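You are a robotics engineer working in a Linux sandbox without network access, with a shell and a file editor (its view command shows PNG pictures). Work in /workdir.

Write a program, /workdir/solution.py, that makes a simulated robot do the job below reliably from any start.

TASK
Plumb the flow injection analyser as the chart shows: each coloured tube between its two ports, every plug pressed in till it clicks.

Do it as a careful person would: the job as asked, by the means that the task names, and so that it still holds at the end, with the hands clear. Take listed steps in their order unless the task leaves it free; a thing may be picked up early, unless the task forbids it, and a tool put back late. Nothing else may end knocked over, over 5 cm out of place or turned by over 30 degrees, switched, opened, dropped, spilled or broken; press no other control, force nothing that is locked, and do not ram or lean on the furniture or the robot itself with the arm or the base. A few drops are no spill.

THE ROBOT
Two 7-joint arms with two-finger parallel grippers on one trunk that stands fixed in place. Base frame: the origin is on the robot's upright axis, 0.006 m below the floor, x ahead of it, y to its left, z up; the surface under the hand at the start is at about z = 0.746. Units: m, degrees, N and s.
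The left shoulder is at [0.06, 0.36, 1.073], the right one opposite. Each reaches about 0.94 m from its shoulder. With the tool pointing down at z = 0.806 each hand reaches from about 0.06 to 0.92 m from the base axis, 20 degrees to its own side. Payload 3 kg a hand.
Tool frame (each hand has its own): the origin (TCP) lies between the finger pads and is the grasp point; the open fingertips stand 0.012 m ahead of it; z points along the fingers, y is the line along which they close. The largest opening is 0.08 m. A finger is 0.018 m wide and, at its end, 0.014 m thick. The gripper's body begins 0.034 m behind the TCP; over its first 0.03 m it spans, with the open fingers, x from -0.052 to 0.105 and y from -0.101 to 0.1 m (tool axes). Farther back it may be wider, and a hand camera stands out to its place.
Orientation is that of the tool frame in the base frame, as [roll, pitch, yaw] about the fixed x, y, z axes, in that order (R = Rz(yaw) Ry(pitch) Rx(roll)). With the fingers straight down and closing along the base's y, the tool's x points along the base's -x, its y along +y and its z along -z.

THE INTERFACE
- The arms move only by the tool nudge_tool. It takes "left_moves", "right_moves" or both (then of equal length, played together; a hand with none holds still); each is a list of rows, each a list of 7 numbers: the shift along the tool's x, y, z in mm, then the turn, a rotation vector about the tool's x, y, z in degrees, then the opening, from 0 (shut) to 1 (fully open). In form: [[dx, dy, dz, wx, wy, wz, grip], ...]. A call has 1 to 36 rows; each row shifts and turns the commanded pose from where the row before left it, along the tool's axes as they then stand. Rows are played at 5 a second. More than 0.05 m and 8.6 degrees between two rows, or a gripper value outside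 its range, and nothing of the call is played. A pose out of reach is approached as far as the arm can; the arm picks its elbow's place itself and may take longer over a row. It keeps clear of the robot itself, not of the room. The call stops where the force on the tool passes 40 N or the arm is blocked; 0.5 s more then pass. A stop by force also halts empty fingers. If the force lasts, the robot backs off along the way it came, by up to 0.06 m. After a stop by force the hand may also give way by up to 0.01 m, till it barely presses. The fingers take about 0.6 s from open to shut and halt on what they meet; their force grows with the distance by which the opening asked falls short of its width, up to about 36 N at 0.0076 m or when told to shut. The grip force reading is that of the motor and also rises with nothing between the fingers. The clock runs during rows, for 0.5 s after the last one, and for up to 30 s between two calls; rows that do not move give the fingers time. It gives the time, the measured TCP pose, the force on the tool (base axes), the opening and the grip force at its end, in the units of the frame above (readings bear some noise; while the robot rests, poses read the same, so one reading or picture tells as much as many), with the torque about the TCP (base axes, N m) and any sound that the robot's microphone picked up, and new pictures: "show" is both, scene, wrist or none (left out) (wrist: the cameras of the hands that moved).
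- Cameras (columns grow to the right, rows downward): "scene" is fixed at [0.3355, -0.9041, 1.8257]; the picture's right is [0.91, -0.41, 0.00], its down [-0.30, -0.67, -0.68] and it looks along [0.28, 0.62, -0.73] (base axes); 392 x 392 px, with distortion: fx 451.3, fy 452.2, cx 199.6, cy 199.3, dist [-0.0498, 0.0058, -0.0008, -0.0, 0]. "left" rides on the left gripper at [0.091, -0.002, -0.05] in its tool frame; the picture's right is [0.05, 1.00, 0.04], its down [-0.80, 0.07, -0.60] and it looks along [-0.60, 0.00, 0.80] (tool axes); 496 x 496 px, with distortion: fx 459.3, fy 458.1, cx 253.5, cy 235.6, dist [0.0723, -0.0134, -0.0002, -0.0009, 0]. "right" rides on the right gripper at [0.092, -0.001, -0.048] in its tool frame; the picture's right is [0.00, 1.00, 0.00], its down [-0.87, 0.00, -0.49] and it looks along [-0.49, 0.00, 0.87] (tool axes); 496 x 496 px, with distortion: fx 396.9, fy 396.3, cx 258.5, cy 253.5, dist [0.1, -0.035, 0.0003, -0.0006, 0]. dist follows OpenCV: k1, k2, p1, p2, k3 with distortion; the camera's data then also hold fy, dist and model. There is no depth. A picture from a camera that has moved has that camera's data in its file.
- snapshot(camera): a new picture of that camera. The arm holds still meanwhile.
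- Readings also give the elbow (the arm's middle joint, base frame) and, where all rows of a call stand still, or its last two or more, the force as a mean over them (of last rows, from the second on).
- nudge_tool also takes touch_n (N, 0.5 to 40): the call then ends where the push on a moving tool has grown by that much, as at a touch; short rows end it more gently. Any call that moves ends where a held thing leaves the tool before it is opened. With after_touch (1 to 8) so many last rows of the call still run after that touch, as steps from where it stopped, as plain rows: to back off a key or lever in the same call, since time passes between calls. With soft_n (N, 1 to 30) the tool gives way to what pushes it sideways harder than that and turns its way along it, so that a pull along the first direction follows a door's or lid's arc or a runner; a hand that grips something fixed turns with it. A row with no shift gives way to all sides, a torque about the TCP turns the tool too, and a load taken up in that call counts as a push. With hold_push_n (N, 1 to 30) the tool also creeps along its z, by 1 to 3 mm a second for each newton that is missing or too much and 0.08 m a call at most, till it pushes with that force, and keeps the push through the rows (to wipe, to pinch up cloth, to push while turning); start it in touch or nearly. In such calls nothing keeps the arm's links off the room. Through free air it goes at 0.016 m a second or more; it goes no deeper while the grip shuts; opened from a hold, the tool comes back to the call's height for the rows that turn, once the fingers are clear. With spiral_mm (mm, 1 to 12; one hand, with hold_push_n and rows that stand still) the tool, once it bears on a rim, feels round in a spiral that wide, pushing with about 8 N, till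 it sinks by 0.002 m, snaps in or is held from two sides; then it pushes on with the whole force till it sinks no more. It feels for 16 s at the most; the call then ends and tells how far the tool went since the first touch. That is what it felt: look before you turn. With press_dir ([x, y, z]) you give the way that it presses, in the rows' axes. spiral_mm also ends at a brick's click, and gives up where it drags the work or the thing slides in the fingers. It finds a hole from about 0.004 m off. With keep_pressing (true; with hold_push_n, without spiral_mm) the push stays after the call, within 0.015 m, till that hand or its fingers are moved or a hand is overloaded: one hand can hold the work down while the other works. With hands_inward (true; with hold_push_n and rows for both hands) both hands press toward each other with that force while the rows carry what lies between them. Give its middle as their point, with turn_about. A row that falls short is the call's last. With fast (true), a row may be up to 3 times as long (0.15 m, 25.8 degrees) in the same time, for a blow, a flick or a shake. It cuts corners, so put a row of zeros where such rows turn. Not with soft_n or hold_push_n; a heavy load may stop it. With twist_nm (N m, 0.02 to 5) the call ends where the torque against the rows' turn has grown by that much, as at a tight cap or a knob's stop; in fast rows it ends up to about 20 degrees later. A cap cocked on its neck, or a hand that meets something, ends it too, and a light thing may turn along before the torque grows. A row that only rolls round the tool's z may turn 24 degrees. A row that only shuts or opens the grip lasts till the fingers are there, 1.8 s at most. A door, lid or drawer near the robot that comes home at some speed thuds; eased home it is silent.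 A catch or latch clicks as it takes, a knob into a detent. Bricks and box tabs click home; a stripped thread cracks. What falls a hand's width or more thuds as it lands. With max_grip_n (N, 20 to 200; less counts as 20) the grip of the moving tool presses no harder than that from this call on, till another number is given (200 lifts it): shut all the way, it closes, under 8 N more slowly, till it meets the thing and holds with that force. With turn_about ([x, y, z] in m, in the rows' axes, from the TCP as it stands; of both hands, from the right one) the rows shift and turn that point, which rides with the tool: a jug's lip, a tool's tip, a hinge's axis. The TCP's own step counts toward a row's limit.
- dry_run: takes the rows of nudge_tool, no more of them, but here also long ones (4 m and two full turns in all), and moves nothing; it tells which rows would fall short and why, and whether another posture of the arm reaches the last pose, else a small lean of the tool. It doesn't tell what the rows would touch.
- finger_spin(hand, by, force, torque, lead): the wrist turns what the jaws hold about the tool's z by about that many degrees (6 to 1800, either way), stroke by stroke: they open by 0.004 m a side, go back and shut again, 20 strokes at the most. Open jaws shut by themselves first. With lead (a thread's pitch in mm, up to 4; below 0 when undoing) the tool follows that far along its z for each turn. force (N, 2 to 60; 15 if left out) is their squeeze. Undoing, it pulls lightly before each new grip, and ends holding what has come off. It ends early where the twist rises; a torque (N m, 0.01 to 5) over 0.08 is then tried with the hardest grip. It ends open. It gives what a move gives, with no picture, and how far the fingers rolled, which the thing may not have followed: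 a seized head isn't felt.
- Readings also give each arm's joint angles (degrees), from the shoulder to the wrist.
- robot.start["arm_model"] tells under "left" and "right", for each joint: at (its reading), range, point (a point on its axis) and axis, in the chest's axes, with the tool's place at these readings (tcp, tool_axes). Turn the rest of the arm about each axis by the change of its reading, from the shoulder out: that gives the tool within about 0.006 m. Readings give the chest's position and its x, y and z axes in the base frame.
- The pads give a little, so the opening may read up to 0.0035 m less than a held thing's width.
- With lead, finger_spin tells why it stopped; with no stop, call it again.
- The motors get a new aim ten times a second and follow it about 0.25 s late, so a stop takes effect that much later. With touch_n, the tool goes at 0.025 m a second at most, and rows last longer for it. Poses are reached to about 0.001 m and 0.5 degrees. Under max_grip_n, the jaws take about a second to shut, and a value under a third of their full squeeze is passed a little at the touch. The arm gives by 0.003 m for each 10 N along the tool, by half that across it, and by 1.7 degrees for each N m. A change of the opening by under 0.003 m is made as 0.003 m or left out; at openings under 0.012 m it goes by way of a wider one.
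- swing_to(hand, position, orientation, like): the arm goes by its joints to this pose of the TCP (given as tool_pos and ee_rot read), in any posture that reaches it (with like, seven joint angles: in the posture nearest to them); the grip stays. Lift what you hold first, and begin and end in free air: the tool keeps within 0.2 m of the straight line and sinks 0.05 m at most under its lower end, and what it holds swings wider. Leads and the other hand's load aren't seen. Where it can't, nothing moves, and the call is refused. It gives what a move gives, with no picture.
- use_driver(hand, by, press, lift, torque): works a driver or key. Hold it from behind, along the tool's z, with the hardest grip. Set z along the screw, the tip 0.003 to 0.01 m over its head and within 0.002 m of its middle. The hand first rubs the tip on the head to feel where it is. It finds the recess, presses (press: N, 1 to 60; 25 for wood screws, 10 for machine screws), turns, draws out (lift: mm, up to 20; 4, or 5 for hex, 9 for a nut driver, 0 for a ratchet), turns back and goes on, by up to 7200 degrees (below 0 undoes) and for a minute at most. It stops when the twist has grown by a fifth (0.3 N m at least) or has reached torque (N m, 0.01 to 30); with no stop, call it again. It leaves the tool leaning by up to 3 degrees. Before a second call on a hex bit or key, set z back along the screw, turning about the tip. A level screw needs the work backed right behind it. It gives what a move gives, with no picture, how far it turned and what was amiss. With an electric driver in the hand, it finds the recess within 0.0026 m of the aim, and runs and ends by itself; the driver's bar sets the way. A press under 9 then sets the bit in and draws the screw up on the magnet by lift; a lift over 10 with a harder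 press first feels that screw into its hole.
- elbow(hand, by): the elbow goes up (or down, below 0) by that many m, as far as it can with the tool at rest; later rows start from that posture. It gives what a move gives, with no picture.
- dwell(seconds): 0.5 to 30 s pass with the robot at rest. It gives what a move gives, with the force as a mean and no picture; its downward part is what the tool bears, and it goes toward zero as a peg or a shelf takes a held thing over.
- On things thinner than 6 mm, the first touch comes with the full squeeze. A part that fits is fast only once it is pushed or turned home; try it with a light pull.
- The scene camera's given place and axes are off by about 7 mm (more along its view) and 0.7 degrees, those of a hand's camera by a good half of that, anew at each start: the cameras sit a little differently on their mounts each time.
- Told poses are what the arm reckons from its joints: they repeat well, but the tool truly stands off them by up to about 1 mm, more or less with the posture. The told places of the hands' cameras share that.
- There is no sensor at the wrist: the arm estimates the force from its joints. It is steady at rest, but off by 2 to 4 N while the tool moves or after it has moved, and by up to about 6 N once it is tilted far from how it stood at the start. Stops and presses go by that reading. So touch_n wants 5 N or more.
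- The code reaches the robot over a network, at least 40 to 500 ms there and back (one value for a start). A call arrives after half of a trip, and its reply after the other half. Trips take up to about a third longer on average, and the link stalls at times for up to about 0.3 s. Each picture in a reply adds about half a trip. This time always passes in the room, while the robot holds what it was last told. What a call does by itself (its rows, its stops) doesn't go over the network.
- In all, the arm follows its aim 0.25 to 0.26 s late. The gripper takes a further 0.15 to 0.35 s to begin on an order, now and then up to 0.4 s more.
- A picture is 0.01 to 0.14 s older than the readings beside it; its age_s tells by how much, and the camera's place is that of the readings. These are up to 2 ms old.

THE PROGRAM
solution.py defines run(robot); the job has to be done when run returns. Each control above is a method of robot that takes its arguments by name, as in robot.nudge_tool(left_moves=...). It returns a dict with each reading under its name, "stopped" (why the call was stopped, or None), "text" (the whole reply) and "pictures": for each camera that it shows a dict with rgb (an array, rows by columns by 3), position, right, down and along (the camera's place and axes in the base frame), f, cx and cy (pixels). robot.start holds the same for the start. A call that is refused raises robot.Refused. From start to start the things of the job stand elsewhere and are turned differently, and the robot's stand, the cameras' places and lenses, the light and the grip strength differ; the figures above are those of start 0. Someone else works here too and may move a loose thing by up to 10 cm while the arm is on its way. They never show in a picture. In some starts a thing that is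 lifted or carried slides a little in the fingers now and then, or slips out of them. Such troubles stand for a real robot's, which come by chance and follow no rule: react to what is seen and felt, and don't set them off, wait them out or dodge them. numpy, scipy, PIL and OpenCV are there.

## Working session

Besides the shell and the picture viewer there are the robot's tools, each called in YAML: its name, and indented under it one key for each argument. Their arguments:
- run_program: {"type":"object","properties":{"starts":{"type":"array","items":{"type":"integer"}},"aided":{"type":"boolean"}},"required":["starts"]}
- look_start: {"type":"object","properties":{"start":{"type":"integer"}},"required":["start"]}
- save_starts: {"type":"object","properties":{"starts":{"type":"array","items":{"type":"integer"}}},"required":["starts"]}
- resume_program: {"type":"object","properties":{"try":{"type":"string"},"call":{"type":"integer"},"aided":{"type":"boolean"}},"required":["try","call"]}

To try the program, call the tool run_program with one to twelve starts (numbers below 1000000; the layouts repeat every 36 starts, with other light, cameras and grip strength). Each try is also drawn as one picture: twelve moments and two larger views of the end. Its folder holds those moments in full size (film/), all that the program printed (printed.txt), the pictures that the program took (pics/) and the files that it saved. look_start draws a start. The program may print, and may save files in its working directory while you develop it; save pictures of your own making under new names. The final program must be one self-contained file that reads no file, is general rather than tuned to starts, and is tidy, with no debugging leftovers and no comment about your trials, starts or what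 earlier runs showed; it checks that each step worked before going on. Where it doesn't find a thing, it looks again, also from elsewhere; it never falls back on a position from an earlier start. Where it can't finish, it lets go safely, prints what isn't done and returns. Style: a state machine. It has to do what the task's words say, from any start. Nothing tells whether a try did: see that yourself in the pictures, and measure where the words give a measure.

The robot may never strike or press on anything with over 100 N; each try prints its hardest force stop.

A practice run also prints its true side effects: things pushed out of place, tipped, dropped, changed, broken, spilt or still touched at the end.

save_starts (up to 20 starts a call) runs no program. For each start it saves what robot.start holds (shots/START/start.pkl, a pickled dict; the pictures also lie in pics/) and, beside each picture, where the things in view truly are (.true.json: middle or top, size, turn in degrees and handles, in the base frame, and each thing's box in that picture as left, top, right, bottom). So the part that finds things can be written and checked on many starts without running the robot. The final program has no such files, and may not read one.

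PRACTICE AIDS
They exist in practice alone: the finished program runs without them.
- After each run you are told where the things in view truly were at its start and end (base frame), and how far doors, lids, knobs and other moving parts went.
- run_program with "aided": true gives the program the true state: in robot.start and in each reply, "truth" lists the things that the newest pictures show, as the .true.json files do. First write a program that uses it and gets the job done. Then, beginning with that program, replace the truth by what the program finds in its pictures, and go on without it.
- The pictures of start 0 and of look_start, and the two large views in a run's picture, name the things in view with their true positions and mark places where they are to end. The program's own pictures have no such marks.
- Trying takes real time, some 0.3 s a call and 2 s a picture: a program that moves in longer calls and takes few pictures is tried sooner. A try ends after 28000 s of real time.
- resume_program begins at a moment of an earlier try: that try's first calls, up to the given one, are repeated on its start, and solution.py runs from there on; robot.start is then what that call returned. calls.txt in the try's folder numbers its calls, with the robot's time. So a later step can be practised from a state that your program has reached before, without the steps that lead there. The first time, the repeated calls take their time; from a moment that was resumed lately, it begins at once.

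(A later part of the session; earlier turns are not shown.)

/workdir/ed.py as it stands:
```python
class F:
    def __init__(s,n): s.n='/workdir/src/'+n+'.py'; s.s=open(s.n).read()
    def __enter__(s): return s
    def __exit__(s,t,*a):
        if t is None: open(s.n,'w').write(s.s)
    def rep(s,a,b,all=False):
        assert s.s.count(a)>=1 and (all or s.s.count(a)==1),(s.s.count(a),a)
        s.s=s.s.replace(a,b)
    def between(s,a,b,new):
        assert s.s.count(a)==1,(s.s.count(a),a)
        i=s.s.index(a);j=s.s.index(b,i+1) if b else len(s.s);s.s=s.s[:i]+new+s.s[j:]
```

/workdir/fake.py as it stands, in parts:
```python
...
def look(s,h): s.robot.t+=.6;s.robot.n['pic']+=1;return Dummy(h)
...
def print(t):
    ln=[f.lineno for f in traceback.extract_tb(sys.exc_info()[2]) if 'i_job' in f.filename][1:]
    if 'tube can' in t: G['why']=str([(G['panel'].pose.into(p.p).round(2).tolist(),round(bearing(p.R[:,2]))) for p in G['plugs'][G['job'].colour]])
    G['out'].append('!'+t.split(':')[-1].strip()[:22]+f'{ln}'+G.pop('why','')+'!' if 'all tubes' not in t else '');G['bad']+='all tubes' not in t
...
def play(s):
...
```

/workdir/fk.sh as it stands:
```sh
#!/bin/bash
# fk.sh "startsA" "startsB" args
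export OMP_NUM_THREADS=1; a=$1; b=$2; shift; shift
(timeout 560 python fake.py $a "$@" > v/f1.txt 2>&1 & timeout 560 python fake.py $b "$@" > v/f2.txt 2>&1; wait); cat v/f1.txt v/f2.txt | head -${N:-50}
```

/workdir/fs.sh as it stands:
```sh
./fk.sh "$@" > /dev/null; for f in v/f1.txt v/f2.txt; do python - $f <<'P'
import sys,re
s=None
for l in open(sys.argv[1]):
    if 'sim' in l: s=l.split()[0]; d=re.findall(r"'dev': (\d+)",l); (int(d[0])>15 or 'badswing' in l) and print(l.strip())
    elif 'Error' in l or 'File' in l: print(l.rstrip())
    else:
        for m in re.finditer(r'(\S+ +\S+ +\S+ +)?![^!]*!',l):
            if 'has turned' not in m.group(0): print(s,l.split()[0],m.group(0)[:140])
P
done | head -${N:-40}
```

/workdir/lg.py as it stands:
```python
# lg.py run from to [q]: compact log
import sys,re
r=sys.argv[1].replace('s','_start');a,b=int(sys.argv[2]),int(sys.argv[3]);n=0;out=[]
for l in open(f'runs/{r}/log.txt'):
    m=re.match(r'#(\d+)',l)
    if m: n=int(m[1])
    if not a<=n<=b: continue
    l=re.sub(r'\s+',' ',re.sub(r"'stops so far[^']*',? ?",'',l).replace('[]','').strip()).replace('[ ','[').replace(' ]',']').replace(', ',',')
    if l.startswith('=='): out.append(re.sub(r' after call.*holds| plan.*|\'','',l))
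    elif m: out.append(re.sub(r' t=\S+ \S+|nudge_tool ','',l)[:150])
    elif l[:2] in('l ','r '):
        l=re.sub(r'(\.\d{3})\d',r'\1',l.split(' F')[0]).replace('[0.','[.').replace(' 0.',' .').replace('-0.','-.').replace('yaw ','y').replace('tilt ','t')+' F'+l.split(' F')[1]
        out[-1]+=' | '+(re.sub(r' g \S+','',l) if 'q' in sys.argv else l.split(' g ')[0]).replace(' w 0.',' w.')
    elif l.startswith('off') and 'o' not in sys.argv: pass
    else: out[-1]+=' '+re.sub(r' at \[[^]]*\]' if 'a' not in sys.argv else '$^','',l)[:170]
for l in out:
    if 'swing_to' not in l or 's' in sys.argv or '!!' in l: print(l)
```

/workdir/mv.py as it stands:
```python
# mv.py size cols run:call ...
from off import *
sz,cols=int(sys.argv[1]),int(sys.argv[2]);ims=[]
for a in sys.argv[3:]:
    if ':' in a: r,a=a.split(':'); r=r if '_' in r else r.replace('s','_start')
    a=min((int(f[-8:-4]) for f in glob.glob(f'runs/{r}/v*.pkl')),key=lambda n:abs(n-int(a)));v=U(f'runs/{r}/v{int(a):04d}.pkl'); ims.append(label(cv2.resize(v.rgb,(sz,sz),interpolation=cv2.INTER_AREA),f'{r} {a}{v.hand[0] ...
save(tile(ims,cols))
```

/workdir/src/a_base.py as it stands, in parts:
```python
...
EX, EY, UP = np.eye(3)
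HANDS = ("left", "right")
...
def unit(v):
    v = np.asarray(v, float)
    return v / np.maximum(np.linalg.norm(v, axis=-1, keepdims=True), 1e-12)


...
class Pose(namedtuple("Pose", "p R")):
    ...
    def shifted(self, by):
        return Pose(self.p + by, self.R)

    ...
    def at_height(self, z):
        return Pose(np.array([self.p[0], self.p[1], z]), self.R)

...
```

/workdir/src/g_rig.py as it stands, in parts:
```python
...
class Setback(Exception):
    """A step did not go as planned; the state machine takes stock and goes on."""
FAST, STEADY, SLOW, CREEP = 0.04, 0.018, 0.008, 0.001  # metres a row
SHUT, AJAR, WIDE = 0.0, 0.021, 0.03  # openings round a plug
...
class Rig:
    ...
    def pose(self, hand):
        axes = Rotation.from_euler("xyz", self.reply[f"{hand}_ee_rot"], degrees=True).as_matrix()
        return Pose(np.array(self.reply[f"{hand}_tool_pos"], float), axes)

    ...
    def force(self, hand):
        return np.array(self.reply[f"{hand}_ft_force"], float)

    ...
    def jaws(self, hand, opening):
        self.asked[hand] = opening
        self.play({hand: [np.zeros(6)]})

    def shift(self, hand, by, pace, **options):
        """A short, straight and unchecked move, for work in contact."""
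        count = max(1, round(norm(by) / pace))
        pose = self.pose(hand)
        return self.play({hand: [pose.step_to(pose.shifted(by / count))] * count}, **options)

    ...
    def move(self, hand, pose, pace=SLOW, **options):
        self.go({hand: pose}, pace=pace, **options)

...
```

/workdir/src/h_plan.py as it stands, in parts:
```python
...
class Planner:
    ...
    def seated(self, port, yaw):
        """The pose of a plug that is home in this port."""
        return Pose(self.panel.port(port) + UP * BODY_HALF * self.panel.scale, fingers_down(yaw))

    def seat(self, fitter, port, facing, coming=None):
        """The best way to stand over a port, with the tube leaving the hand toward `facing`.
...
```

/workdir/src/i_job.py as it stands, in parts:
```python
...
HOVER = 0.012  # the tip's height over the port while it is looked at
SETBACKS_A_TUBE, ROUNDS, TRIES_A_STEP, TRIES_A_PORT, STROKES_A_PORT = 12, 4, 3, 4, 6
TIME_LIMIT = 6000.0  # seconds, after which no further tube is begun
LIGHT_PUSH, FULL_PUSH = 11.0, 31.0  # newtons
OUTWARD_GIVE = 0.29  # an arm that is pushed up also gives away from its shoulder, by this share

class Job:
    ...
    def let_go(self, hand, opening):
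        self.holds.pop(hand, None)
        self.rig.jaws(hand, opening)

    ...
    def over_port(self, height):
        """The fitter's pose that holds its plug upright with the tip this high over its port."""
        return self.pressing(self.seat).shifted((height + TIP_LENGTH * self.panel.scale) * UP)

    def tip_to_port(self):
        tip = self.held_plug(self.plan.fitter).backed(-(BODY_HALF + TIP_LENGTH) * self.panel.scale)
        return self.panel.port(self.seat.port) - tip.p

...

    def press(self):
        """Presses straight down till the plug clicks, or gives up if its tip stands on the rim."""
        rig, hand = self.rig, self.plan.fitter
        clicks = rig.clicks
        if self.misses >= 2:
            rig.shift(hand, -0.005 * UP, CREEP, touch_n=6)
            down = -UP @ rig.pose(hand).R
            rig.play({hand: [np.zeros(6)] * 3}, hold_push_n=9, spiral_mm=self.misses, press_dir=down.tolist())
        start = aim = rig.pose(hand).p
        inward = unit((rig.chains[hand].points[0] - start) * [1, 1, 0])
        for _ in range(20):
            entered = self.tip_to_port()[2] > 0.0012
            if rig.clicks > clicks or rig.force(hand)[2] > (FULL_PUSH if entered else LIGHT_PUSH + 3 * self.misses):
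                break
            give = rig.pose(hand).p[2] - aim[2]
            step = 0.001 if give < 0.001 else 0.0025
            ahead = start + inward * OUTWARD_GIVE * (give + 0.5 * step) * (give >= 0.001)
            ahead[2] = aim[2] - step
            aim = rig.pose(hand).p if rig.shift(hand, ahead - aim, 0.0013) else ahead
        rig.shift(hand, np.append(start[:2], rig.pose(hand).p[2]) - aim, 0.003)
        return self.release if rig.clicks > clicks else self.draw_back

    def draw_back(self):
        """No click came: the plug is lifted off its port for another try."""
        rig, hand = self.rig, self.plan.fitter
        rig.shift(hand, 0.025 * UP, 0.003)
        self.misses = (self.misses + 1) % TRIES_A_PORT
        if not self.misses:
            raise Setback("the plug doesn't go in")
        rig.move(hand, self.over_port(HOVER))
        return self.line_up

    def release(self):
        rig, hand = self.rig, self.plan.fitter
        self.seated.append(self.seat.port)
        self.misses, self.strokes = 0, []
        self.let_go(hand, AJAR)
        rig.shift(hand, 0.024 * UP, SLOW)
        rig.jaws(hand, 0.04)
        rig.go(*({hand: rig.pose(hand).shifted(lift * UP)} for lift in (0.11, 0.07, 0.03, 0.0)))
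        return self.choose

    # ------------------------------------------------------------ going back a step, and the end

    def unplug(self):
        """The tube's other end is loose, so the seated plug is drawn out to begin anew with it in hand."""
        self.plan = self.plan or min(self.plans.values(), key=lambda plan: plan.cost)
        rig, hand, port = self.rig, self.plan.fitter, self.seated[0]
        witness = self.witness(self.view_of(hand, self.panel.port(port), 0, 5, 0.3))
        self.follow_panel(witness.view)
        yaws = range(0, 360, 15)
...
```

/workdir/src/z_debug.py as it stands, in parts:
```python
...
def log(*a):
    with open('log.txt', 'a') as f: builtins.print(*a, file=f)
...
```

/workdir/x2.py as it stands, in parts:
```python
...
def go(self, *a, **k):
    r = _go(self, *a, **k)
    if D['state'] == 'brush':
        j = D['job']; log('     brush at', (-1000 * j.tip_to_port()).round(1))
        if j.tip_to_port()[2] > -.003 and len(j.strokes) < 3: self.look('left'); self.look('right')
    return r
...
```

```bash
cd /workdir && cat > t_press2.py <<'E'
import re,sys,glob
import numpy as np
import matplotlib; matplotlib.use('Agg')
E
cat > t_press2.py <<'E'
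# force/depth steps of the presses that are not plain
import re,sys,glob,numpy as np
plain=[]
for d in sorted(g for a in sys.argv[1:] for g in glob.glob('runs/'+a)):
    for b in open(d+'/log.txt').read().split('\n== '):
        h=b.split('\n')[0]
        if ' press ' not in h: continue
        col=h.split()[0][:3]; n=int(h.split('call ')[1].split()[0]);st=[]
        for c in b.split('\n#')[1:]:
            tp=re.findall(r'to port \[([^\]]*)\]',c)
            if not tp: continue
            st.append((eval(re.findall(r' F(\[[^\]]*\])',c)[0])[2],float(tp[0].split()[2]),'snap' in c))
            if st[-1][2]: break
        if not st: continue
        pre=[s for s in st if not s[2]]
        txt=f"{d[5:].replace('_start','s')} {col} #{n} "+' '.join(f"{f:.0f}/{z:.1f}{'*'*c}" for f,z,c in st if f>6 or z>1.5 or c)
        deep=sum(z>2.2 for f,z,c in pre)
        if deep>2 or max(f for f,z,c in st)>23: print(txt)
        else: plain.append((deep,txt))
print(np.bincount([p[0] for p in plain]))
for k in(0,1,2): print(*[p[1] for p in plain if p[0]==k][::max(1,sum(p[0]==k for p in plain)//7)],sep='\n')
E
python t_press2.py '015*'
```

```text
015s10 blu #76 7/1.9 9/2.5 12/3.0 15/3.5 19/4.2 20/4.8 19/7.5*
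015s10 blu #115 6/1.7 10/3.1 13/3.9 15/4.2 18/4.6 14/8.8*
015s10 yel #181 6/2.1 8/2.4 10/3.0 14/3.7 16/4.3 20/5.2 18/7.9*
015s10 yel #219 4/1.8 8/2.5 10/3.1 12/3.8 15/4.2 16/5.0 17/8.5*
015s10 red #286 7/1.9 8/2.5 11/3.0 13/3.5 16/4.2 18/4.7 16/8.3*
015s10 red #324 5/1.5 9/2.0 11/2.5 14/3.2 16/3.9 19/4.4 18/6.3 18/8.5*
015s10 gre #424 6/-0.1 9/-0.1 11/1.7 12/2.4 16/2.9 18/3.5 20/4.0 20/6.8*
015s10 gre #461 7/1.5 8/2.9 12/3.3 15/3.9 17/4.5 16/7.2 18/9.0*
015s10 ora #544 10/1.7 12/3.2 14/3.7 18/4.5 20/5.0 19/8.7*
015s10 ora #584 5/2.2 8/2.9 10/3.8 13/4.2 16/4.8 19/5.3 16/9.6*
015s10 pur #655 6/1.5 8/1.7 10/3.0 13/3.9 15/4.6 18/5.2 20/6.1 15/10.0*
015s10 pur #694 4/1.8 6/2.5 9/3.2 11/3.7 14/4.4 17/4.9 18/5.3 17/9.1*
015s10 bla #763 4/1.7 5/1.9 8/2.1 10/3.3 13/3.8 16/4.2 18/5.0 17/8.7*
015s10 bla #809 7/1.7 9/2.2 12/3.3 16/3.9 18/4.5 20/6.0 20/8.3*
015s11 blu #119 5/1.8 8/2.4 11/3.2 13/3.6 17/4.2 18/4.9 18/8.5*
015s11 blu #157 9/2.2 13/3.3 15/3.6 17/4.5 14/8.3*
015s11 yel #224 4/2.0 9/2.5 10/3.1 15/4.0 16/4.3 17/7.8*
015s11 yel #261 5/1.6 10/1.6 10/2.7 13/3.1 17/3.8 18/5.8 17/7.9*
015s11 red #343 9/1.3 11/2.4 12/2.9 14/3.5 17/4.0 14/8.0*
015s11 red #380 2/1.5 4/2.2 7/2.6 11/3.4 14/3.8 18/4.8 18/6.7 19/9.2*
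015s11 gre #455 8/2.1 11/3.6 11/4.4 15/5.5 18/6.0 16/9.9*
015s11 gre #493 5/1.8 8/2.3 10/3.0 14/3.8 19/4.5 20/4.8 22/6.8 27/7.3 30/7.3 33/7.5 3/7.4
015s11 gre #534 0/1.8 0/3.2 3/3.2 7/3.2 13/3.3 16/3.9 19/4.6 20/6.3 23/6.7 29/6.9 32/7.2 1/7.2
015s11 gre #556 3/1.6 2/3.7 4/3.7 8/3.7 13/3.7 16/4.1 20/5.1 17/8.4*
015s11 ora #640 6/2.2 10/2.7 13/3.8 16/4.1 20/4.8 17/8.3*
015s11 ora #677 8/1.6 12/2.6 16/3.3 20/3.8 19/6.4 22/8.3*
015s11 pur #789 6/1.5 10/1.8 12/2.7 16/2.9 19/3.4 22/3.9 18/7.9*
015s11 pur #828 6/1.8 8/2.0 13/2.7 16/3.5 18/4.2 21/4.5 19/8.8*
015s11 bla #952 1/2.1 2/2.1 7/2.2 11/2.5 14/3.6 16/3.9 20/4.6 19/8.6*
015s11 bla #991 5/1.9 8/2.8 11/3.6 14/4.2 17/4.8 16/7.7*
015s12 blu #113 10/1.7 12/1.8 15/2.7 19/3.4 21/3.9 18/7.6*
015s12 blu #151 6/1.1 9/1.3 10/2.5 12/3.1 16/3.6 19/4.2 16/8.2*
015s12 yel #218 5/1.8 8/2.1 10/2.9 14/3.6 16/4.0 18/4.4 18/7.5*
015s12 yel #256 8/1.6 10/2.1 13/2.7 15/3.7 19/4.3 21/5.1 17/8.8*
015s12 red #323 6/1.2 9/1.9 10/2.5 14/3.0 16/3.9 19/4.5 16/8.0*
015s12 red #362 6/1.9 8/2.8 11/3.1 13/3.6 16/4.1 14/7.5*
015s12 gre #444 8/1.4 10/2.1 14/2.9 16/3.2 20/3.6 18/6.9 22/8.2*
015s12 gre #484 9/1.7 11/2.4 14/3.2 17/4.0 19/4.5 18/7.7*
015s12 ora #570 8/1.6 11/2.8 13/3.3 16/4.0 19/4.3 16/8.3*
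015s12 ora #608 7/1.1 9/2.3 12/3.0 14/3.5 18/4.0 15/7.9*
015s12 pur #711 4/1.6 7/2.0 10/2.2 12/3.0 16/3.8 18/4.2 17/7.0*
015s12 pur #748 7/1.7 9/2.4 12/3.2 14/3.8 17/4.6 15/8.3*
015s12 bla #832 6/1.3 9/2.6 13/3.2 16/3.8 17/4.2 16/7.6*
015s12 bla #878 9/2.0 11/2.6 14/3.2 17/4.0 14/7.2*
015s13 blu #116 4/1.7 7/1.9 9/3.3 11/3.8 14/4.4 16/4.9 19/5.5 21/9.0*
015s13 blu #156 8/1.5 9/2.8 12/3.6 14/4.1 17/4.8 15/8.8*
015s13 yel #225 3/2.3 6/2.5 9/3.2 12/4.1 15/4.5 16/6.6 16/8.2*
015s13 yel #264 6/2.1 8/2.4 11/3.5 13/4.0 16/4.7 18/5.2 15/9.1*
015s13 red #333 7/1.8 8/2.3 11/2.6 14/3.7 16/4.1 18/4.6 22/5.5 19/9.4*
015s13 red #371 8/2.0 10/2.5 13/3.4 16/3.9 19/4.6 21/5.1 17/9.0*
015s13 gre #435 5/1.6 7/2.5 9/3.0 11/3.9 15/4.6 18/5.1 16/9.1*
015s13 gre #474 8/1.8 10/2.3 11/3.9 14/4.5 16/5.3 16/8.9*
015s13 ora #553 3/1.7 7/2.4 10/2.9 11/4.3 14/4.9 17/5.4 19/5.9 18/9.0*
015s13 ora #591 6/1.9 10/2.7 14/3.1 15/3.7 19/4.3 22/4.7 20/8.2*
015s13 pur #695 7/0.9 9/1.9 11/3.0 14/3.7 16/4.1 18/4.8 21/5.5 17/8.9*
015s13 pur #734 7/1.4 10/2.2 12/2.9 14/3.2 16/3.8 20/4.5 17/7.8*
015s13 bla #805 6/1.0 8/2.2 11/2.5 14/3.3 17/4.1 20/4.5 20/6.0 24/6.8 28/7.0 31/7.1 1/7.1
015s13 bla #843 5/1.9 11/5.0 12/5.0 16/5.0 20/5.4 22/5.7 25/6.4 27/7.4 29/9.2 29/11.1 32/11.1 10/11.2
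015s13 bla #865 7/2.2 2/4.4 4/4.4 10/4.4 12/4.4 14/4.6 19/5.1 21/5.6 22/7.7 25/7.9 29/8.0 32/8.1 3/8.1
015s13 bla #894 8/1.5 10/2.4 12/2.6 16/3.2 19/3.9 20/5.8 23/6.3 25/6.5 30/6.6 32/6.8*
015s13 bla #951 7/1.2 10/2.8 13/3.4 16/4.0 18/4.8 15/8.7*
015s14 blu #89 3/1.9 6/2.6 8/3.7 11/4.0 14/4.8 12/7.5 14/9.2*
015s14 blu #128 4/1.9 7/2.4 9/3.2 13/3.8 15/4.2 18/5.2 16/8.1*
015s14 yel #195 5/2.1 8/2.7 11/3.3 14/4.3 17/4.8 17/7.8*
015s14 yel #234 3/1.6 6/2.4 8/3.2 10/3.7 14/4.5 17/5.0 15/9.0*
015s14 red #337 5/1.5 10/1.6 10/3.4 13/4.0 16/4.7 19/5.4 17/8.6*
015s14 red #377 4/1.9 7/2.4 10/3.3 14/4.1 17/4.6 15/7.6*
015s14 gre #455 3/1.8 5/2.6 8/3.1 11/4.0 15/4.8 16/5.0 15/9.3*
015s14 gre #493 2/1.7 3/1.9 5/2.2 8/2.6 10/3.7 12/4.6 16/5.1 19/5.8 17/9.2*
015s14 ora #594 6/1.9 9/2.9 12/3.4 15/3.8 19/4.8 19/6.0 18/9.0*
015s14 ora #633 6/2.0 8/2.5 10/4.0 14/5.0 16/5.4 14/8.3 18/9.9*
015s14 pur #702 5/1.7 7/2.4 11/3.2 13/3.6 16/4.4 19/4.9 18/8.7*
015s14 pur #740 4/1.7 7/2.2 10/3.3 13/3.7 16/4.4 20/5.0 16/8.9*
015s14 bla #815 6/1.9 9/2.5 12/3.5 15/4.0 18/4.8 20/5.3 19/9.1*
015s14 bla #854 5/1.8 8/2.3 13/3.4 16/4.2 20/4.7 18/8.6*
015s16 blu #134 7/1.3 9/3.0 12/3.7 14/4.3 13/8.4*
015s16 blu #172 4/1.8 7/2.3 10/3.1 14/3.4 16/3.7 20/4.8 16/8.1*
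015s16 yel #272 8/2.1 11/2.6 14/3.2 17/4.0 16/6.8*
015s16 yel #311 4/1.7 7/2.5 9/3.4 13/3.9 12/7.3*
015s16 red #405 5/2.0 8/2.1 10/3.0 13/3.8 17/4.7 19/5.0 17/8.8*
015s16 red #442 4/1.9 6/3.0 9/3.9 12/4.7 16/5.0 13/8.8*
015s16 gre #519 4/1.6 6/1.9 9/2.5 12/3.4 14/3.6 16/4.5 13/7.6*
015s16 gre #557 7/2.0 10/2.3 12/3.4 15/3.7 18/4.5 15/8.3*
015s16 ora #624 8/1.6 10/3.1 13/3.6 16/4.5 19/5.2 15/8.7*
015s16 ora #662 8/2.2 11/3.2 15/4.0 19/4.5 13/8.3*
015s16 pur #772 2/1.6 5/1.8 8/2.6 12/3.1 15/3.9 14/6.1 16/8.2*
015s16 pur #829 8/1.2 11/2.0 12/2.7 14/2.9 18/3.7 21/4.4 20/7.5*
015s16 pur #873 8/1.9 11/2.9 15/3.5 16/4.0 16/7.9*
015s16 bla #984 9/1.9 11/2.9 14/3.0 18/4.3 20/5.9 20/7.1*
015s16 bla #1051 9/2.4 12/3.0 15/3.5 18/4.4 21/4.8 22/6.8 24/7.8*
015s16 bla #1114 6/1.0 11/2.0 12/2.8 16/3.8 18/4.2 19/6.5 18/8.0*
015s16 bla #1245 8/2.1 11/2.9 15/3.4 17/4.2 19/5.6 22/7.0*
015s16 bla #1306 9/1.8 13/2.6 15/3.6 19/4.1 20/6.0 21/7.6*
015s16 bla #1375 5/1.5 7/2.4 10/3.1 14/3.5 16/4.0 18/5.1 20/6.9 20/9.0*
015s16 bla #1446 8/1.1 9/1.1 12/1.1 17/2.1 20/2.5 22/4.3 23/6.0 25/7.4 30/7.5 35/7.7 11/7.7
015s16 bla #1468 -1/2.3 1/2.3 5/2.3 10/2.4 13/2.7 16/3.4 16/5.2 16/7.5*
015s4 blu #93 4/1.6 7/1.7 10/2.6 12/2.8 15/3.6 16/4.1 19/4.9 21/7.3 17/11.2*
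015s4 blu #133 7/1.6 8/2.8 11/3.5 14/4.3 16/4.7 18/5.2 15/9.2*
015s4 yel #200 4/1.8 6/2.0 10/2.1 12/4.1 14/5.0 15/5.4 19/6.5 16/10.4*
015s4 yel #239 7/1.6 9/1.8 12/2.9 15/3.4 18/4.2 16/7.5*
015s4 red #313 3/1.8 7/2.1 10/2.6 13/3.5 15/4.0 19/5.1 15/8.6*
015s4 red #351 3/1.7 5/1.8 8/2.2 9/2.9 13/3.9 14/4.4 18/4.7 18/7.6 19/9.6*
015s4 gre #420 8/1.4 11/1.8 14/2.7 16/3.2 19/4.3 20/5.3 17/9.5*
015s4 gre #458 5/1.6 7/1.9 10/2.8 12/4.2 13/4.5 14/5.9 19/6.7 16/10.6*
015s4 ora #541 6/2.5 7/2.9 10/3.2 12/4.0 15/5.1 16/6.2 15/9.1 17/10.7*
015s4 ora #581 8/1.9 13/2.7 15/3.0 18/3.7 15/6.9*
015s4 pur #649 4/1.6 7/1.8 11/2.7 12/3.0 15/3.8 19/4.6 18/6.6 17/9.1*
015s4 pur #689 3/1.8 8/1.9 8/3.8 12/4.5 14/5.0 16/6.0 15/10.3*
015s4 bla #758 7/1.8 11/2.5 13/3.2 17/4.0 20/4.6 22/5.5 18/8.9 21/10.3*
015s4 bla #800 6/1.6 9/2.0 12/2.9 14/3.9 16/4.3 19/4.9 18/9.2*
015s5 blu #82 6/1.6 8/2.1 12/3.0 14/3.5 17/4.0 19/4.5 15/8.6*
015s5 blu #122 9/1.1 9/2.0 12/2.7 14/3.2 17/3.7 19/4.2 18/8.3*
015s5 yel #205 7/0.5 10/1.3 13/1.9 14/2.2 17/3.0 19/3.5 17/6.9*
015s5 yel #242 7/1.9 10/2.6 13/3.3 16/3.8 19/4.4 17/7.3*
015s5 red #318 8/1.7 11/2.6 13/3.5 16/3.9 14/6.8*
015s5 red #354 7/1.2 9/1.8 12/2.6 15/3.2 18/3.7 20/4.4 16/8.7*
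015s5 gre #423 8/1.7 12/2.2 14/3.0 17/3.9 18/4.2 20/6.1 20/8.5*
015s5 gre #461 5/1.5 9/1.8 11/2.8 15/3.0 17/3.7 16/6.5 17/7.9*
015s5 ora #548 7/1.3 9/2.3 12/3.3 15/3.6 19/4.3 18/6.7 20/8.5*
015s5 ora #586 8/1.9 11/2.1 14/3.2 17/3.6 20/4.3 18/7.8*
015s5 pur #659 8/1.5 11/2.4 14/3.2 18/4.0 20/4.5 18/8.1*
015s5 pur #712 9/1.8 13/3.1 15/3.5 18/4.2 17/7.0*
015s5 bla #777 10/1.8 13/2.6 17/3.4 19/3.8 17/7.3*
015s5 bla #812 6/1.7 10/2.3 13/2.8 16/3.6 20/4.4 19/6.8 21/8.6*
015s6 blu #137 4/1.9 8/2.4 10/3.4 13/3.8 17/4.7 14/8.4*
015s6 blu #175 7/1.8 10/2.8 13/3.6 17/4.4 16/7.1*
015s6 yel #314 4/1.6 8/2.3 12/3.2 15/3.6 18/4.3 15/7.9*
015s6 yel #351 8/1.2 10/2.2 12/3.1 16/3.4 20/4.5 16/8.1*
015s6 red #435 6/2.1 9/2.5 13/3.2 17/4.0 19/4.9 18/7.6 18/9.3*
015s6 gre #538 5/1.5 9/2.3 10/3.9 12/4.4 15/4.9 18/5.4 15/9.3*
015s6 gre #578 6/0.9 8/2.4 10/3.2 13/3.8 15/4.5 15/7.3 18/8.8*
015s6 ora #654 6/1.7 8/2.6 10/3.1 13/4.0 15/4.4 18/5.5 17/7.9 18/9.7*
015s6 ora #695 6/1.5 9/2.6 12/3.4 15/4.4 18/5.1 15/8.0 17/9.4*
015s6 pur #774 5/2.1 9/2.4 11/3.2 16/4.1 17/4.6 17/8.1*
015s6 pur #810 5/2.1 8/2.7 11/3.5 14/4.1 16/4.6 16/7.3 18/8.7*
015s6 bla #888 10/2.8 13/3.5 17/4.3 19/5.2 16/8.3*
015s6 bla #943 8/0.8 10/2.0 14/2.8 18/3.6 17/5.3 17/7.7*
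015s7 blu #81 6/1.1 6/2.4 9/3.2 10/3.6 15/4.2 14/7.0*
015s7 blu #119 6/2.1 10/2.6 14/3.2 18/3.7 15/6.9*
015s7 yel #186 7/2.2 11/3.2 15/3.8 17/4.3 20/4.7 16/8.7*
015s7 yel #241 6/2.2 9/3.0 11/3.5 15/4.3 13/6.5 17/8.7*
015s7 red #307 8/1.1 10/2.1 12/2.7 14/3.4 16/3.8 16/7.8*
015s7 red #344 5/1.5 7/2.0 10/2.4 13/3.4 16/3.8 19/4.4 15/8.6*
015s7 gre #413 8/0.5 11/1.4 13/1.9 15/2.4 18/3.1 21/3.6 20/7.4*
015s7 gre #450 6/2.6 9/3.1 12/3.8 14/4.5 18/5.5 19/5.8 16/9.2*
015s7 ora #516 4/2.4 6/2.7 8/3.1 12/3.4 13/3.9 16/4.4 17/6.5 18/8.9*
015s7 ora #556 5/1.6 8/2.1 11/3.0 13/3.4 16/4.1 18/6.2 19/8.8*
015s7 pur #630 7/1.9 12/2.6 13/2.9 15/3.8 18/4.6 20/5.1 16/8.3*
015s7 pur #668 8/0.7 9/2.1 12/2.9 15/3.4 18/4.0 21/5.2 18/8.9*
015s7 bla #747 10/1.5 13/2.4 14/3.2 18/3.6 20/4.4 18/7.3*
015s7 bla #785 8/1.6 11/2.3 13/3.2 17/3.7 21/4.4 19/8.1*
015s8 blu #114 9/1.5 12/2.7 14/3.1 17/3.7 20/4.2 16/8.1*
015s8 blu #151 8/1.9 10/2.1 12/3.0 15/3.7 17/4.2 13/8.1*
015s8 yel #218 8/1.9 11/2.8 14/3.4 17/3.9 20/4.2 18/6.9 20/8.6*
015s8 yel #257 7/1.7 10/2.1 12/2.9 16/3.6 18/4.1 17/6.8 18/8.4*
015s8 red #325 8/1.6 10/1.7 14/2.3 16/3.1 20/3.9 22/4.3 19/7.6*
015s8 red #363 9/1.8 11/2.1 14/2.9 16/3.7 19/4.2 16/7.7*
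015s8 gre #431 7/1.5 9/1.8 12/2.3 14/2.9 16/3.3 20/3.9 22/4.5 20/8.4*
015s8 gre #470 7/1.3 9/1.4 12/1.9 15/2.8 17/3.2 18/3.5 22/4.4 19/8.2*
015s8 ora #538 8/1.8 11/3.0 12/3.5 16/3.8 14/7.3*
015s8 ora #579 9/1.4 11/2.7 15/3.2 18/3.8 20/4.3 17/8.4*
015s8 pur #647 7/1.8 9/2.2 12/3.1 15/3.8 17/4.2 20/4.7 18/8.7*
015s8 pur #685 7/0.9 10/1.1 14/1.8 15/3.0 18/3.4 22/3.8 25/4.4 28/4.6 27/6.8 23/11.5*
015s8 bla #753 7/1.6 10/1.9 12/3.1 15/3.5 19/4.0 18/7.2*
015s8 bla #796 7/1.0 9/1.9 13/2.8 16/3.3 18/4.2 14/8.2*
015s9 blu #115 7/1.0 10/1.7 14/2.6 16/3.1 19/4.1 17/7.9*
015s9 blu #153 8/1.5 11/2.0 14/2.5 16/3.0 20/3.8 19/5.8 20/8.0*
015s9 yel #220 6/0.6 8/1.4 12/2.0 14/3.0 16/3.6 20/4.2 18/6.3 19/8.1*
015s9 yel #259 11/1.2 12/2.3 15/2.6 18/3.3 20/4.6 19/7.5*
015s9 red #343 6/1.3 10/1.8 12/2.6 16/3.4 17/3.8 20/4.4 17/8.3*
015s9 red #382 8/1.6 11/1.9 12/3.3 16/3.8 19/4.5 17/7.1 18/8.6*
015s9 gre #462 6/1.2 8/1.6 11/2.3 15/3.2 16/3.7 18/4.9 16/7.7*
015s9 gre #499 9/1.0 11/2.1 13/2.6 15/3.2 18/3.8 20/5.6 22/6.0 25/6.7*
015s9 ora #566 6/1.5 9/2.2 11/3.2 14/3.4 16/4.1 18/4.6 15/8.7*
015s9 ora #603 7/0.8 11/1.1 13/2.6 15/3.3 18/4.0 16/7.0*
015s9 pur #668 5/1.6 8/2.2 11/3.1 14/3.5 17/4.2 16/6.5 16/8.7*
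015s9 pur #706 4/1.6 7/2.1 8/2.4 12/3.5 15/3.9 18/4.8 18/6.5 20/8.9*
015s9 bla #778 8/1.3 10/2.3 13/3.1 16/3.7 20/4.4 17/7.7*
015s9 bla #835 9/1.4 12/2.4 14/2.9 18/3.8 18/6.8*
015s9 bla #878 9/2.1 12/2.8 15/3.5 18/4.6 18/5.9 19/8.1*
[11  0  1]
015s11 gre #517 9/0.2 11/0.3 18/0.3
015s11 bla #905 9/0.2 13/0.9
015s11 bla #921 6/-2.4 11/-2.4 15/-2.4
015s11 bla #935 9/-0.4 12/-0.4 18/-0.4
015s12 bla #816 7/0.4 12/0.4
015s13 bla #828 9/-2.8 8/0.2 9/0.2 14/0.2 7/0.2
015s16 bla #1415 7/-1.2 12/-1.2
015s16 bla #1430 12/-1.1 15/-1.1
015s5 pur #696 10/0.8 12/1.1
015s6 bla #927 8/0.4 14/0.4
015s7 yel #225 8/0.7 11/0.8

015s6 red #474 8/2.1 12/3.5 15/3.8 14/7.0*
```

```bash
cd /workdir && cat t_cross.py && OMP_NUM_THREADS=1 python t_cross.py '015*' | cut -c1-120
```

```text
from off import *
def cross(views,palettes,colours,plug,port,scale):
    height=plug.p[2]-BODY_HALF*scale-port[2]
    disc=level_grid((-.009,.0091),(-.009,.0091),0,.001).reshape(-1,3); disc=disc[norm(disc)<.0085]
    space=port+disc+np.multiply.outer(np.arange(.0015,height,.001),UP)[:,None]
    body=Body(plug,[scale*np.outer([-1,1],[.85*BODY_RADIUS,.85*BODY_RADIUS,BODY_HALF])])
    seen,unknown=[],[]
    for v in views:
        like={c:palettes[v.hand].likeness(cv2.GaussianBlur(v.rgb.astype(np.float32),(0,0),.7),c,0) for c in TINTS}
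        like={c:v.sample(space,l)*v.shows(space)>.5 for c,l in like.items()}
        hid=np.any([b.hides(v.eye.p,space.reshape(-1,3)) for b in (*v.bodies,body)],0).reshape(space.shape[:2])
        seen.append([like[c]&~hid for c in colours]); unknown.append(hid|~v.shows(space)|np.any(list(like.values()),0))
    seen=np.array(seen)
    one=seen.any(0)&np.all(unknown,0); both=seen.all(0); own=seen[0]&np.all(unknown,0)
    return one.sum((1,2)),both.sum((1,2)),own.sum((1,2)),space,own.any(0)
if __name__=='__main__':
  ims=[];N=0
  for r in sorted(glob.glob('runs/'+sys.argv[1]),key=lambda s:int(s.split('start')[1])):
    fits=U(r+'/fits.pkl'); ss=sorted(int(f[-8:-4]) for f in glob.glob(r+'/s[0-9]*.pkl'))
    for rec in fits:
        if rec['state']!='line_up': continue
        n=rec['views'][0][0]; d,_=U(f"{r}/s{min(s for s in ss if s>n):04d}.pkl"); P=d['panel']; N+=1
        ws=witnesses(r,rec,d); cols=[c for c in TINTS if d['progress'].get(c) and c!=rec['colour']]
        if not cols: continue
        one,both,own,space,m=cross([w.view for w in ws],d['palettes'],cols,rec['guess'],P.port(d['seat'].port),P.scale)
        if one.max()>3:
            k=one.argmax(); print(r[5:],n,rec['colour'],cols[k],one[k],'both',both[k],'own',own[k],(1000*(space[m].mean(0)-P.port(d['seat'].port))).round() if m.any() else '')
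            ims+=[label(draw(w,rec['guess'].shifted(-.008*UP),200,.035*w.view.focal[0]/norm(w.view.eye.p-rec['guess'].p),dots=False)[::-1,::-1].copy(),f'{r[14:]} {n} {cols[k]}\n{one[k]} {both[k]} {own[k]}') for w in ws]
  print(N); save(tile(ims[:64],8))
015_start4 413 green red 410 both 0 own 0 
015_start4 534 orange red 95 both 0 own 0 
015_start4 574 orange red 27 both 0 own 0 
015_start4 751 black purple 6 both 0 own 0 
015_start5 416 green red 78 both 0 own 0 
015_start5 541 orange red 185 both 2 own 155 [-1. -2. 18.]
015_start5 579 orange red 31 both 0 own 31 [-3. -6. 18.]
015_start5 652 purple blue 75 both 0 own 0 
015_start5 689 purple orange 377 both 0 own 0 
015_start5 705 purple orange 274 both 0 own 0 
015_start6 531 green red 123 both 0 own 0 
015_start6 767 purple blue 108 both 0 own 0 
015_start7 300 red yellow 303 both 0 own 0 
015_start7 406 green blue 232 both 0 own 0 
015_start7 443 green red 201 both 0 own 0 
015_start7 623 purple orange 183 both 0 own 0 
015_start7 740 black purple 203 both 0 own 0 
015_start8 211 yellow blue 152 both 0 own 5 [-7. -3. 20.]
015_start8 463 green yellow 15 both 0 own 0 
015_start8 678 purple orange 284 both 0 own 284 [-5. -4. 10.]
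015_start8 746 black orange 84 both 0 own 0 
015_start9 455 green yellow 488 both 0 own 0 
015_start9 492 green red 171 both 171 own 171 [5. 2. 6.]
015_start10 417 green blue 395 both 0 own 0 
015_start10 537 orange red 5 both 0 own 5 [-6.  2. 20.]
015_start10 648 purple orange 50 both 0 own 0 
015_start11 486 green yellow 447 both 327 own 357 [-1.  1. 16.]
015_start11 510 green yellow 615 both 234 own 292 [-0.  0. 17.]
015_start11 527 green yellow 802 both 48 own 88 [-3. -2. 14.]
015_start11 549 green yellow 702 both 277 own 291 [-1.  0. 16.]
015_start11 670 orange yellow 282 both 0 own 0 
015_start11 898 black orange 386 both 0 own 0 
015_start11 914 black orange 340 both 0 own 0 
015_start11 928 black orange 343 both 0 own 0 
015_start11 945 black orange 301 both 0 own 0 
015_start11 984 black purple 11 both 0 own 0 
015_start12 704 purple orange 451 both 0 own 0 
015_start12 741 purple green 21 both 0 own 0 
015_start13 467 green red 74 both 0 own 0 
015_start13 546 orange green 364 both 0 own 0 
015_start13 584 orange green 35 both 0 own 0 
015_start13 688 purple orange 348 both 0 own 0 
015_start13 727 purple orange 38 both 0 own 0 
015_start13 798 black purple 138 both 111 own 111 [0. 1. 6.]
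015_start13 821 black purple 131 both 131 own 131 [0. 1. 4.]
015_start13 836 black purple 133 both 133 own 133 [0. 1. 4.]
015_start13 858 black purple 125 both 125 own 125 [0. 3. 3.]
015_start13 887 black purple 125 both 125 own 125 [1. 2. 2.]
015_start14 188 yellow blue 12 both 0 own 12 [ 6.  5. 20.]
015_start14 486 green red 6 both 0 own 6 [ 1. -8. 20.]
015_start16 512 green red 317 both 0 own 0 
015_start16 940 black purple 317 both 68 own 68 [-4. -4. 16.]
015_start16 977 black purple 461 both 76 own 84 [-4. -4. 16.]
015_start16 1044 black purple 344 both 77 own 77 [-5. -3. 12.]
015_start16 1107 black purple 317 both 91 own 96 [-5. -3. 13.]
015_start16 1238 black purple 191 both 57 own 111 [-3. -1.  6.]
015_start16 1299 black purple 85 both 81 own 85 [-1. -2.  5.]
015_start16 1368 black purple 44 both 41 own 44 [-1. -2.  4.]
194
```

```bash
cd /workdir && python lg.py 015s16 755 800 | cut -c1-230 | grep -v "^#77[3-9]\|^#76[89]\|^#77[01]"; python mv.py 400 4 015s16:762 765 766 $(grep "look" runs/015_start16/log.txt | awk '{print substr($1,2)}' | awk '$1>786' | head -1)
```

```text
#755 6 | r [.501 -.033 1.059] y80 t88.4 F[-0.4,1.8,-0.4] w.0399
#756 1 | r [.501 -.033 1.059] y79 t88.4 F[-0.3,2.2,-0.4] w.0119
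== purple bring_first {left: (rear,[-0.0,-0.0,-10.5],-90),right: (front,[4.9,0.0,14.0],12)}
#757 6 | l [.494 .024 1.105] y-82 t2.3 F[-0.3,-0.9,-0.9] w.0121 | r [.457 -.081 1.049] y77 t67.8 F[-0.6,2.3,-1.6] w.0119
#760 6 | l [.502 .047 .990] y-75 t.0 F[-2.2,0.3,-3.1] w.0121 | r [.465 -.060 1.070] y74 t47.9 F[-0.4,1.8,-1.0] w.0119
#761 8 | l [.635 -.062 .935] y-75 t.1 F[-0.5,0.5,-1.9] w.0121 | r [.597 -.169 1.014] y74 t48.1 F[-1.7,1.8,-1.2] w.0119
#762 look left
#763 6 | l [.634 -.061 .852] y-75 t.1 F[-0.8,0.5,-0.5] w.0121 | r [.597 -.170 .933] y74 t48.1 F[-0.4,1.2,-1.1] w.0119
#764 5 | l [.635 -.062 .815] y-75 t.4 F[0.1,-0.8,-1.1] w.0121 | r [.598 -.169 .895] y74 t47.9 F[0.2,1.1,-0.8] w.0119
== purple line_up {left: (rear,[-0.0,-0.0,-10.5],-90),right: (front,[4.9,0.0,14.0],12)}
#765 look left
#766 look right anchor True [-0.29 0.04 0.] anchor False [0. 0. 0.] fit73 locate v[765,766] 0.69 [0.79 0.58] d=[0.6 0. 0.4] lean=[-1. -0.7] tilt 1.3 TRUE err [0. -1.1 -0.] tilt 0
#767 2 to port [-0.38 0.3 -6.21] | l [.635 -.063 .809] y-75 t.8 F[-0.9,-1.0,-0.3] w.0121
#772 1 to port [0.32 0.1 -0.81] | l [.635 -.062 .804] y-75 t.8 F[-1.5,0.0,-1.2] w.0121
== purple press {left: (rear,[-0.8,-0.1,-10.9],-91),right: (front,[4.9,0.0,14.0],12)} mouth [0.6352 -0.063 0.8035]
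#780 2 to port [0.22 0.05 6.09] | l [.634 -.062 .797] y-75 t1.1 F[-1.9,-0.7,13.7] w.0121
#781 2 ['heard: snap'] to port [0.22 -0.35 8.19] | l [.634 -.062 .795] y-75 t1.1 F[-1.7,-0.3,15.6] w.0121
#782 4 to port [0.37 -0.5 8.18] | l [.635 -.062 .795] y-75 t1.2 F[-0.5,-1.2,-2.2] w.0121
== purple release {left: (rear,[-0.8,-0.1,-10.9],-91),right: (front,[4.9,0.0,14.0],12)}
#783 1 | l [.635 -.062 .795] y-75 t1.2 F[-0.7,-0.6,-2.0] w.0211
#784 3 | l [.635 -.061 .819] y-75 t1.2 F[-0.2,-1.3,-1.2] w.0211
#785 1 | l [.635 -.061 .819] y-75 t1.2 F[-0.1,-1.1,-1.3] w.0401
#786 10 ['stopped in row 10 (left hand): the force on the tool passed its limit at 41 N (the readings are from after the stop); the commanded pose is  | l [.626 -.059 .897] y-76 t6.3 F[-1.6,0.0,-0.2] w.0401 !! purple,release: stop
== purple take_stock {right: (front,[4.9,0.0,14.0],12)}
#787 dwell 0 {'seconds': 1.0} ['heard: thud',]
#788 1 | r [.602 -.165 .903] y74 t48.2 F[-0.5,2.4,0.1] w.03
#789 8 | r [.609 -.225 .956] y74 t48.2 F[-0.9,0.8,-0.5] w.03
#790 1 | l [.625 -.061 .896] y-76 t5.8 F[-0.3,-0.5,-2.3] w.0401
#791 8 | l [.626 -.068 .975] y-76 t5.8 F[-2.6,0.3,-2.0] w.0401
== purple unplug {}
#792 13 | l [.605 -.060 .988] y0 t14.6 F[-1.2,-0.2,-1.4] w.08 | r [.499 -.360 1.100] y40 t.2 F[1.5,0.5,-0.3] w.03
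#793 look left TRACK moved [16.7 -21.1 0.] 4.8
#794 28 | l [.664 -.083 .929] y-195 t.1 F[-1.4,-0.5,-0.8] w.026
#796 4 | l [.663 -.084 .894] y-195 t.0 F[-1.1,0.7,-0.9] w.026
#797 11 | l [.663 -.084 .813] y-195 t.0 F[-1.0,0.1,-2.7] w.026
#798 9 {'touch_n': 12} | l [.663 -.083 .794] y-195 t.0 F[-1.6,-0.4,-0.7] w.026
#799 1 | l [.664 -.081 .795] y-195 t.1 F[-0.7,2.3,-0.1] w.0121
#800 10 ['heard: pop',] | l [.663 -.084 .824] y-195 t.1 F[0.3,1.2,-2.1] w.0121
```

View /workdir/v/a.png

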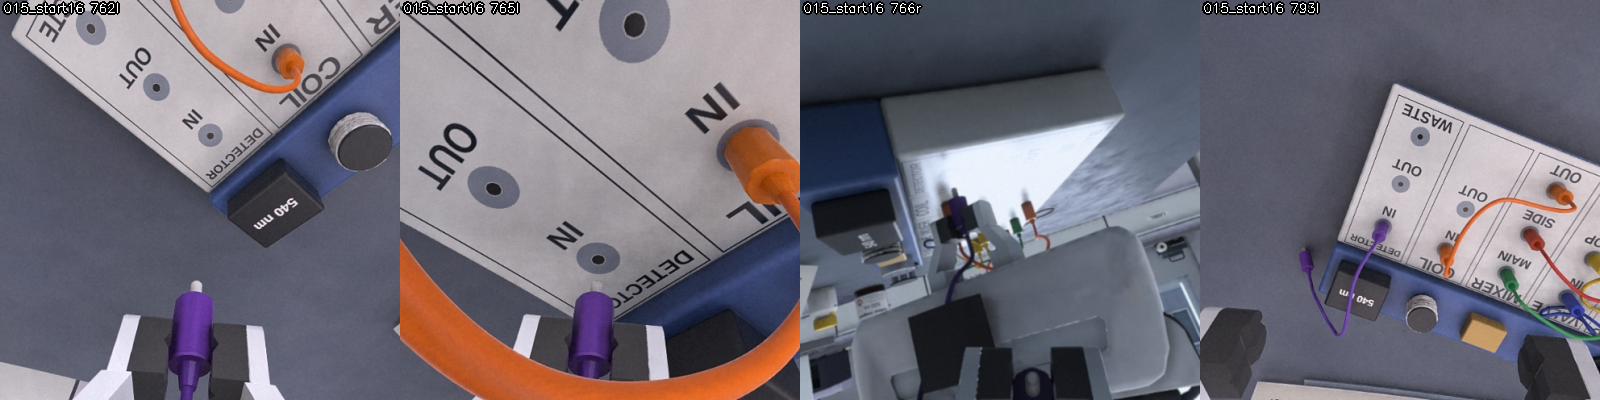

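```bash
cd /workdir && python - <<'E'
from ed import F
with F('i_job') as f:
    f.between('    def press(self):','    # ------------------------------------------------------------ going back a step','''    def press(self):
        """Presses straight down till the plug clicks, or gives up if it stands on the rim or on a tube."""
        rig, hand = self.rig, self.plan.fitter
        clicks, past_catch = rig.clicks, False
        if self.misses >= 2:
            rig.shift(hand, -0.005 * UP, CREEP, touch_n=6)
            down = -UP @ rig.pose(hand).R
            rig.play({hand: [np.zeros(6)] * 3}, hold_push_n=9, spiral_mm=self.misses, press_dir=down.tolist())
        start = aim = last = rig.pose(hand).p
        inward = unit((rig.chains[hand].points[0] - start) * [1, 1, 0])
        for _ in range(20):
            depth, push, gain = self.tip_to_port()[2], rig.force(hand)[2], last[2] - rig.pose(hand).p[2]
            most = FULL_PUSH if depth > 0.0012 else LIGHT_PUSH + 3 * self.misses
            if rig.clicks > clicks or push > most or past_catch and gain < 0.0009:
                break
            past_catch, last = push > CATCH_PUSH and depth > DEEP and gain > 0.0014, rig.pose(hand).p
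            give = last[2] - aim[2]
            step = 0.001 if give < 0.001 else 0.0025
            ahead = start + inward * OUTWARD_GIVE * (give + 0.5 * step) * (give >= 0.001)
            ahead[2] = aim[2] - step
            aim = rig.pose(hand).p if rig.shift(hand, ahead - aim, 0.0013) else ahead
        rig.shift(hand, np.append(start[:2], rig.pose(hand).p[2]) - aim, 0.003)
        return self.release if rig.clicks > clicks else self.draw_back

    def draw_back(self):
        """No click came: the plug is lifted off for another try. If it was well in, a tube lies under it."""
        rig, hand = self.rig, self.plan.fitter
        blocked = self.tip_to_port()[2] > DEEP
        rig.shift(hand, 0.025 * UP, 0.003)
        self.misses = (self.misses + 1) % TRIES_A_PORT
        if not self.misses:
            raise Setback("the plug doesn't go in")
        rig.move(hand, self.over_port(HOVER))
        if blocked and len(self.strokes) < STROKES_A_PORT:
            self.strokes.append(90.0 * self.misses)
            return self.brush
        return self.line_up

    def release(self):
        rig, hand = self.rig, self.plan.fitter
        self.seated.append(self.seat.port)
        self.misses, self.strokes = 0, []
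        self.let_go(hand, AJAR)
        rig.shift(hand, 0.024 * UP, SLOW)
        rig.jaws(hand, 0.04)
        return self.rise

    def rise(self):
        """The fitter goes up gently, and steps aside if its camera has hooked the loop of a tube."""
        rig, hand = self.rig, self.plan.fitter
        start = rig.pose(hand)
        for aside in (0.04, -0.04, 0.08, -0.08):
            with contextlib.suppress(Setback):
                rig.go(*({hand: rig.pose(hand).at_height(start.p[2] + lift)} for lift in (0.11, 0.07, 0.03, 0.0)),
                       touch_n=9)
                return self.choose
            low = max(start.p[2], rig.pose(hand).p[2] - 0.035)
            rig.shift(hand, (low - rig.pose(hand).p[2]) * UP, 0.003)
            rig.go(*({hand: start.shifted(part * aside * start.R[:, 0]).at_height(low)} for part in (1, 0.5, 0)),
                   pace=SLOW)
        raise Setback("the hand is caught")

''')
    f.rep('LIGHT_PUSH, FULL_PUSH = 11.0, 31.0  # newtons\n','LIGHT_PUSH, CATCH_PUSH, FULL_PUSH = 11.0, 17.0, 31.0  # newtons\nDEEP = 0.005  # a tip this far in has passed its port\'s catch\n')
E
cat build.py; cat x2.py | head -30; ls runs/015_start16/s07*.pkl; grep -n "touch_n" fake.py
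```

```text
# usage: build.py [final] [resume RUN CALL] [extra.py ...]
import sys,glob,base64,zlib
a=sys.argv[1:]
s=''.join(open(f).read() for f in sorted(glob.glob('src/[a-y]_*.py')))
if 'final' not in a:
    s+=open('src/z_debug.py').read()
    if 'resume' in a:
        i=a.index('resume');n=int(a[i+2])
        s+=f"RESUME = ({n}, {base64.b64encode(zlib.compress(open(f'{a[i+1]}/s{n:04d}.pkl','rb').read()))!r})\n"
    for f in a:
        if f.endswith('.py'): s+=open(f).read()
        elif '=' in f: s+=f+'\n'
compile(s,'solution.py','exec'); open('solution.py','w').write(s); print(len(s.splitlines()),'lines')
def EXPERIMENT(job):
    job.strokes = []
    return job.line_up
_go = Rig.go
def go(self, *a, **k):
    r = _go(self, *a, **k)
    if D['state'] == 'brush':
        j = D['job']; log('     brush at', (-1000 * j.tip_to_port()).round(1))
        if j.tip_to_port()[2] > -.003 and len(j.strokes) < 3: self.look('left'); self.look('right')
    return r
Rig.go = go
_fc = find_crossing
def find_crossing(*a):
    r = _fc(*a)
    if r is not None: log('     CROSSING', round(r))
    return r
STOP = lambda j, n: n in ('hand_over', 'next_tube', 'take_stock') and bool([j.rig.look(h) for h in HANDS])
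runs/015_start16/s0715.pkl
runs/015_start16/s0722.pkl
runs/015_start16/s0733.pkl
runs/015_start16/s0756.pkl
runs/015_start16/s0764.pkl
runs/015_start16/s0772.pkl
runs/015_start16/s0782.pkl
runs/015_start16/s0786.pkl
runs/015_start16/s0791.pkl
```

```bash
cd /workdir && cat > x3.py <<'E'
STOP = lambda j, n: n in ('take_stock', 'inspect') and bool([j.rig.look(h) for h in HANDS])
E
python build.py resume runs/015_start16 782 x3.py && sed -n '780,784p' runs/015_start16/calls.txt | cut -c1-150; (./fs.sh "0 1 2 7" "3 5 6 16" > v/fs.txt 2>&1 &)
```

```text
2160 lines
780 1145.4 s nudge_tool
781 1146.4 s nudge_tool
782 1147.8 s nudge_tool
783 1149.3 s nudge_tool
784 1150.5 s nudge_tool
```

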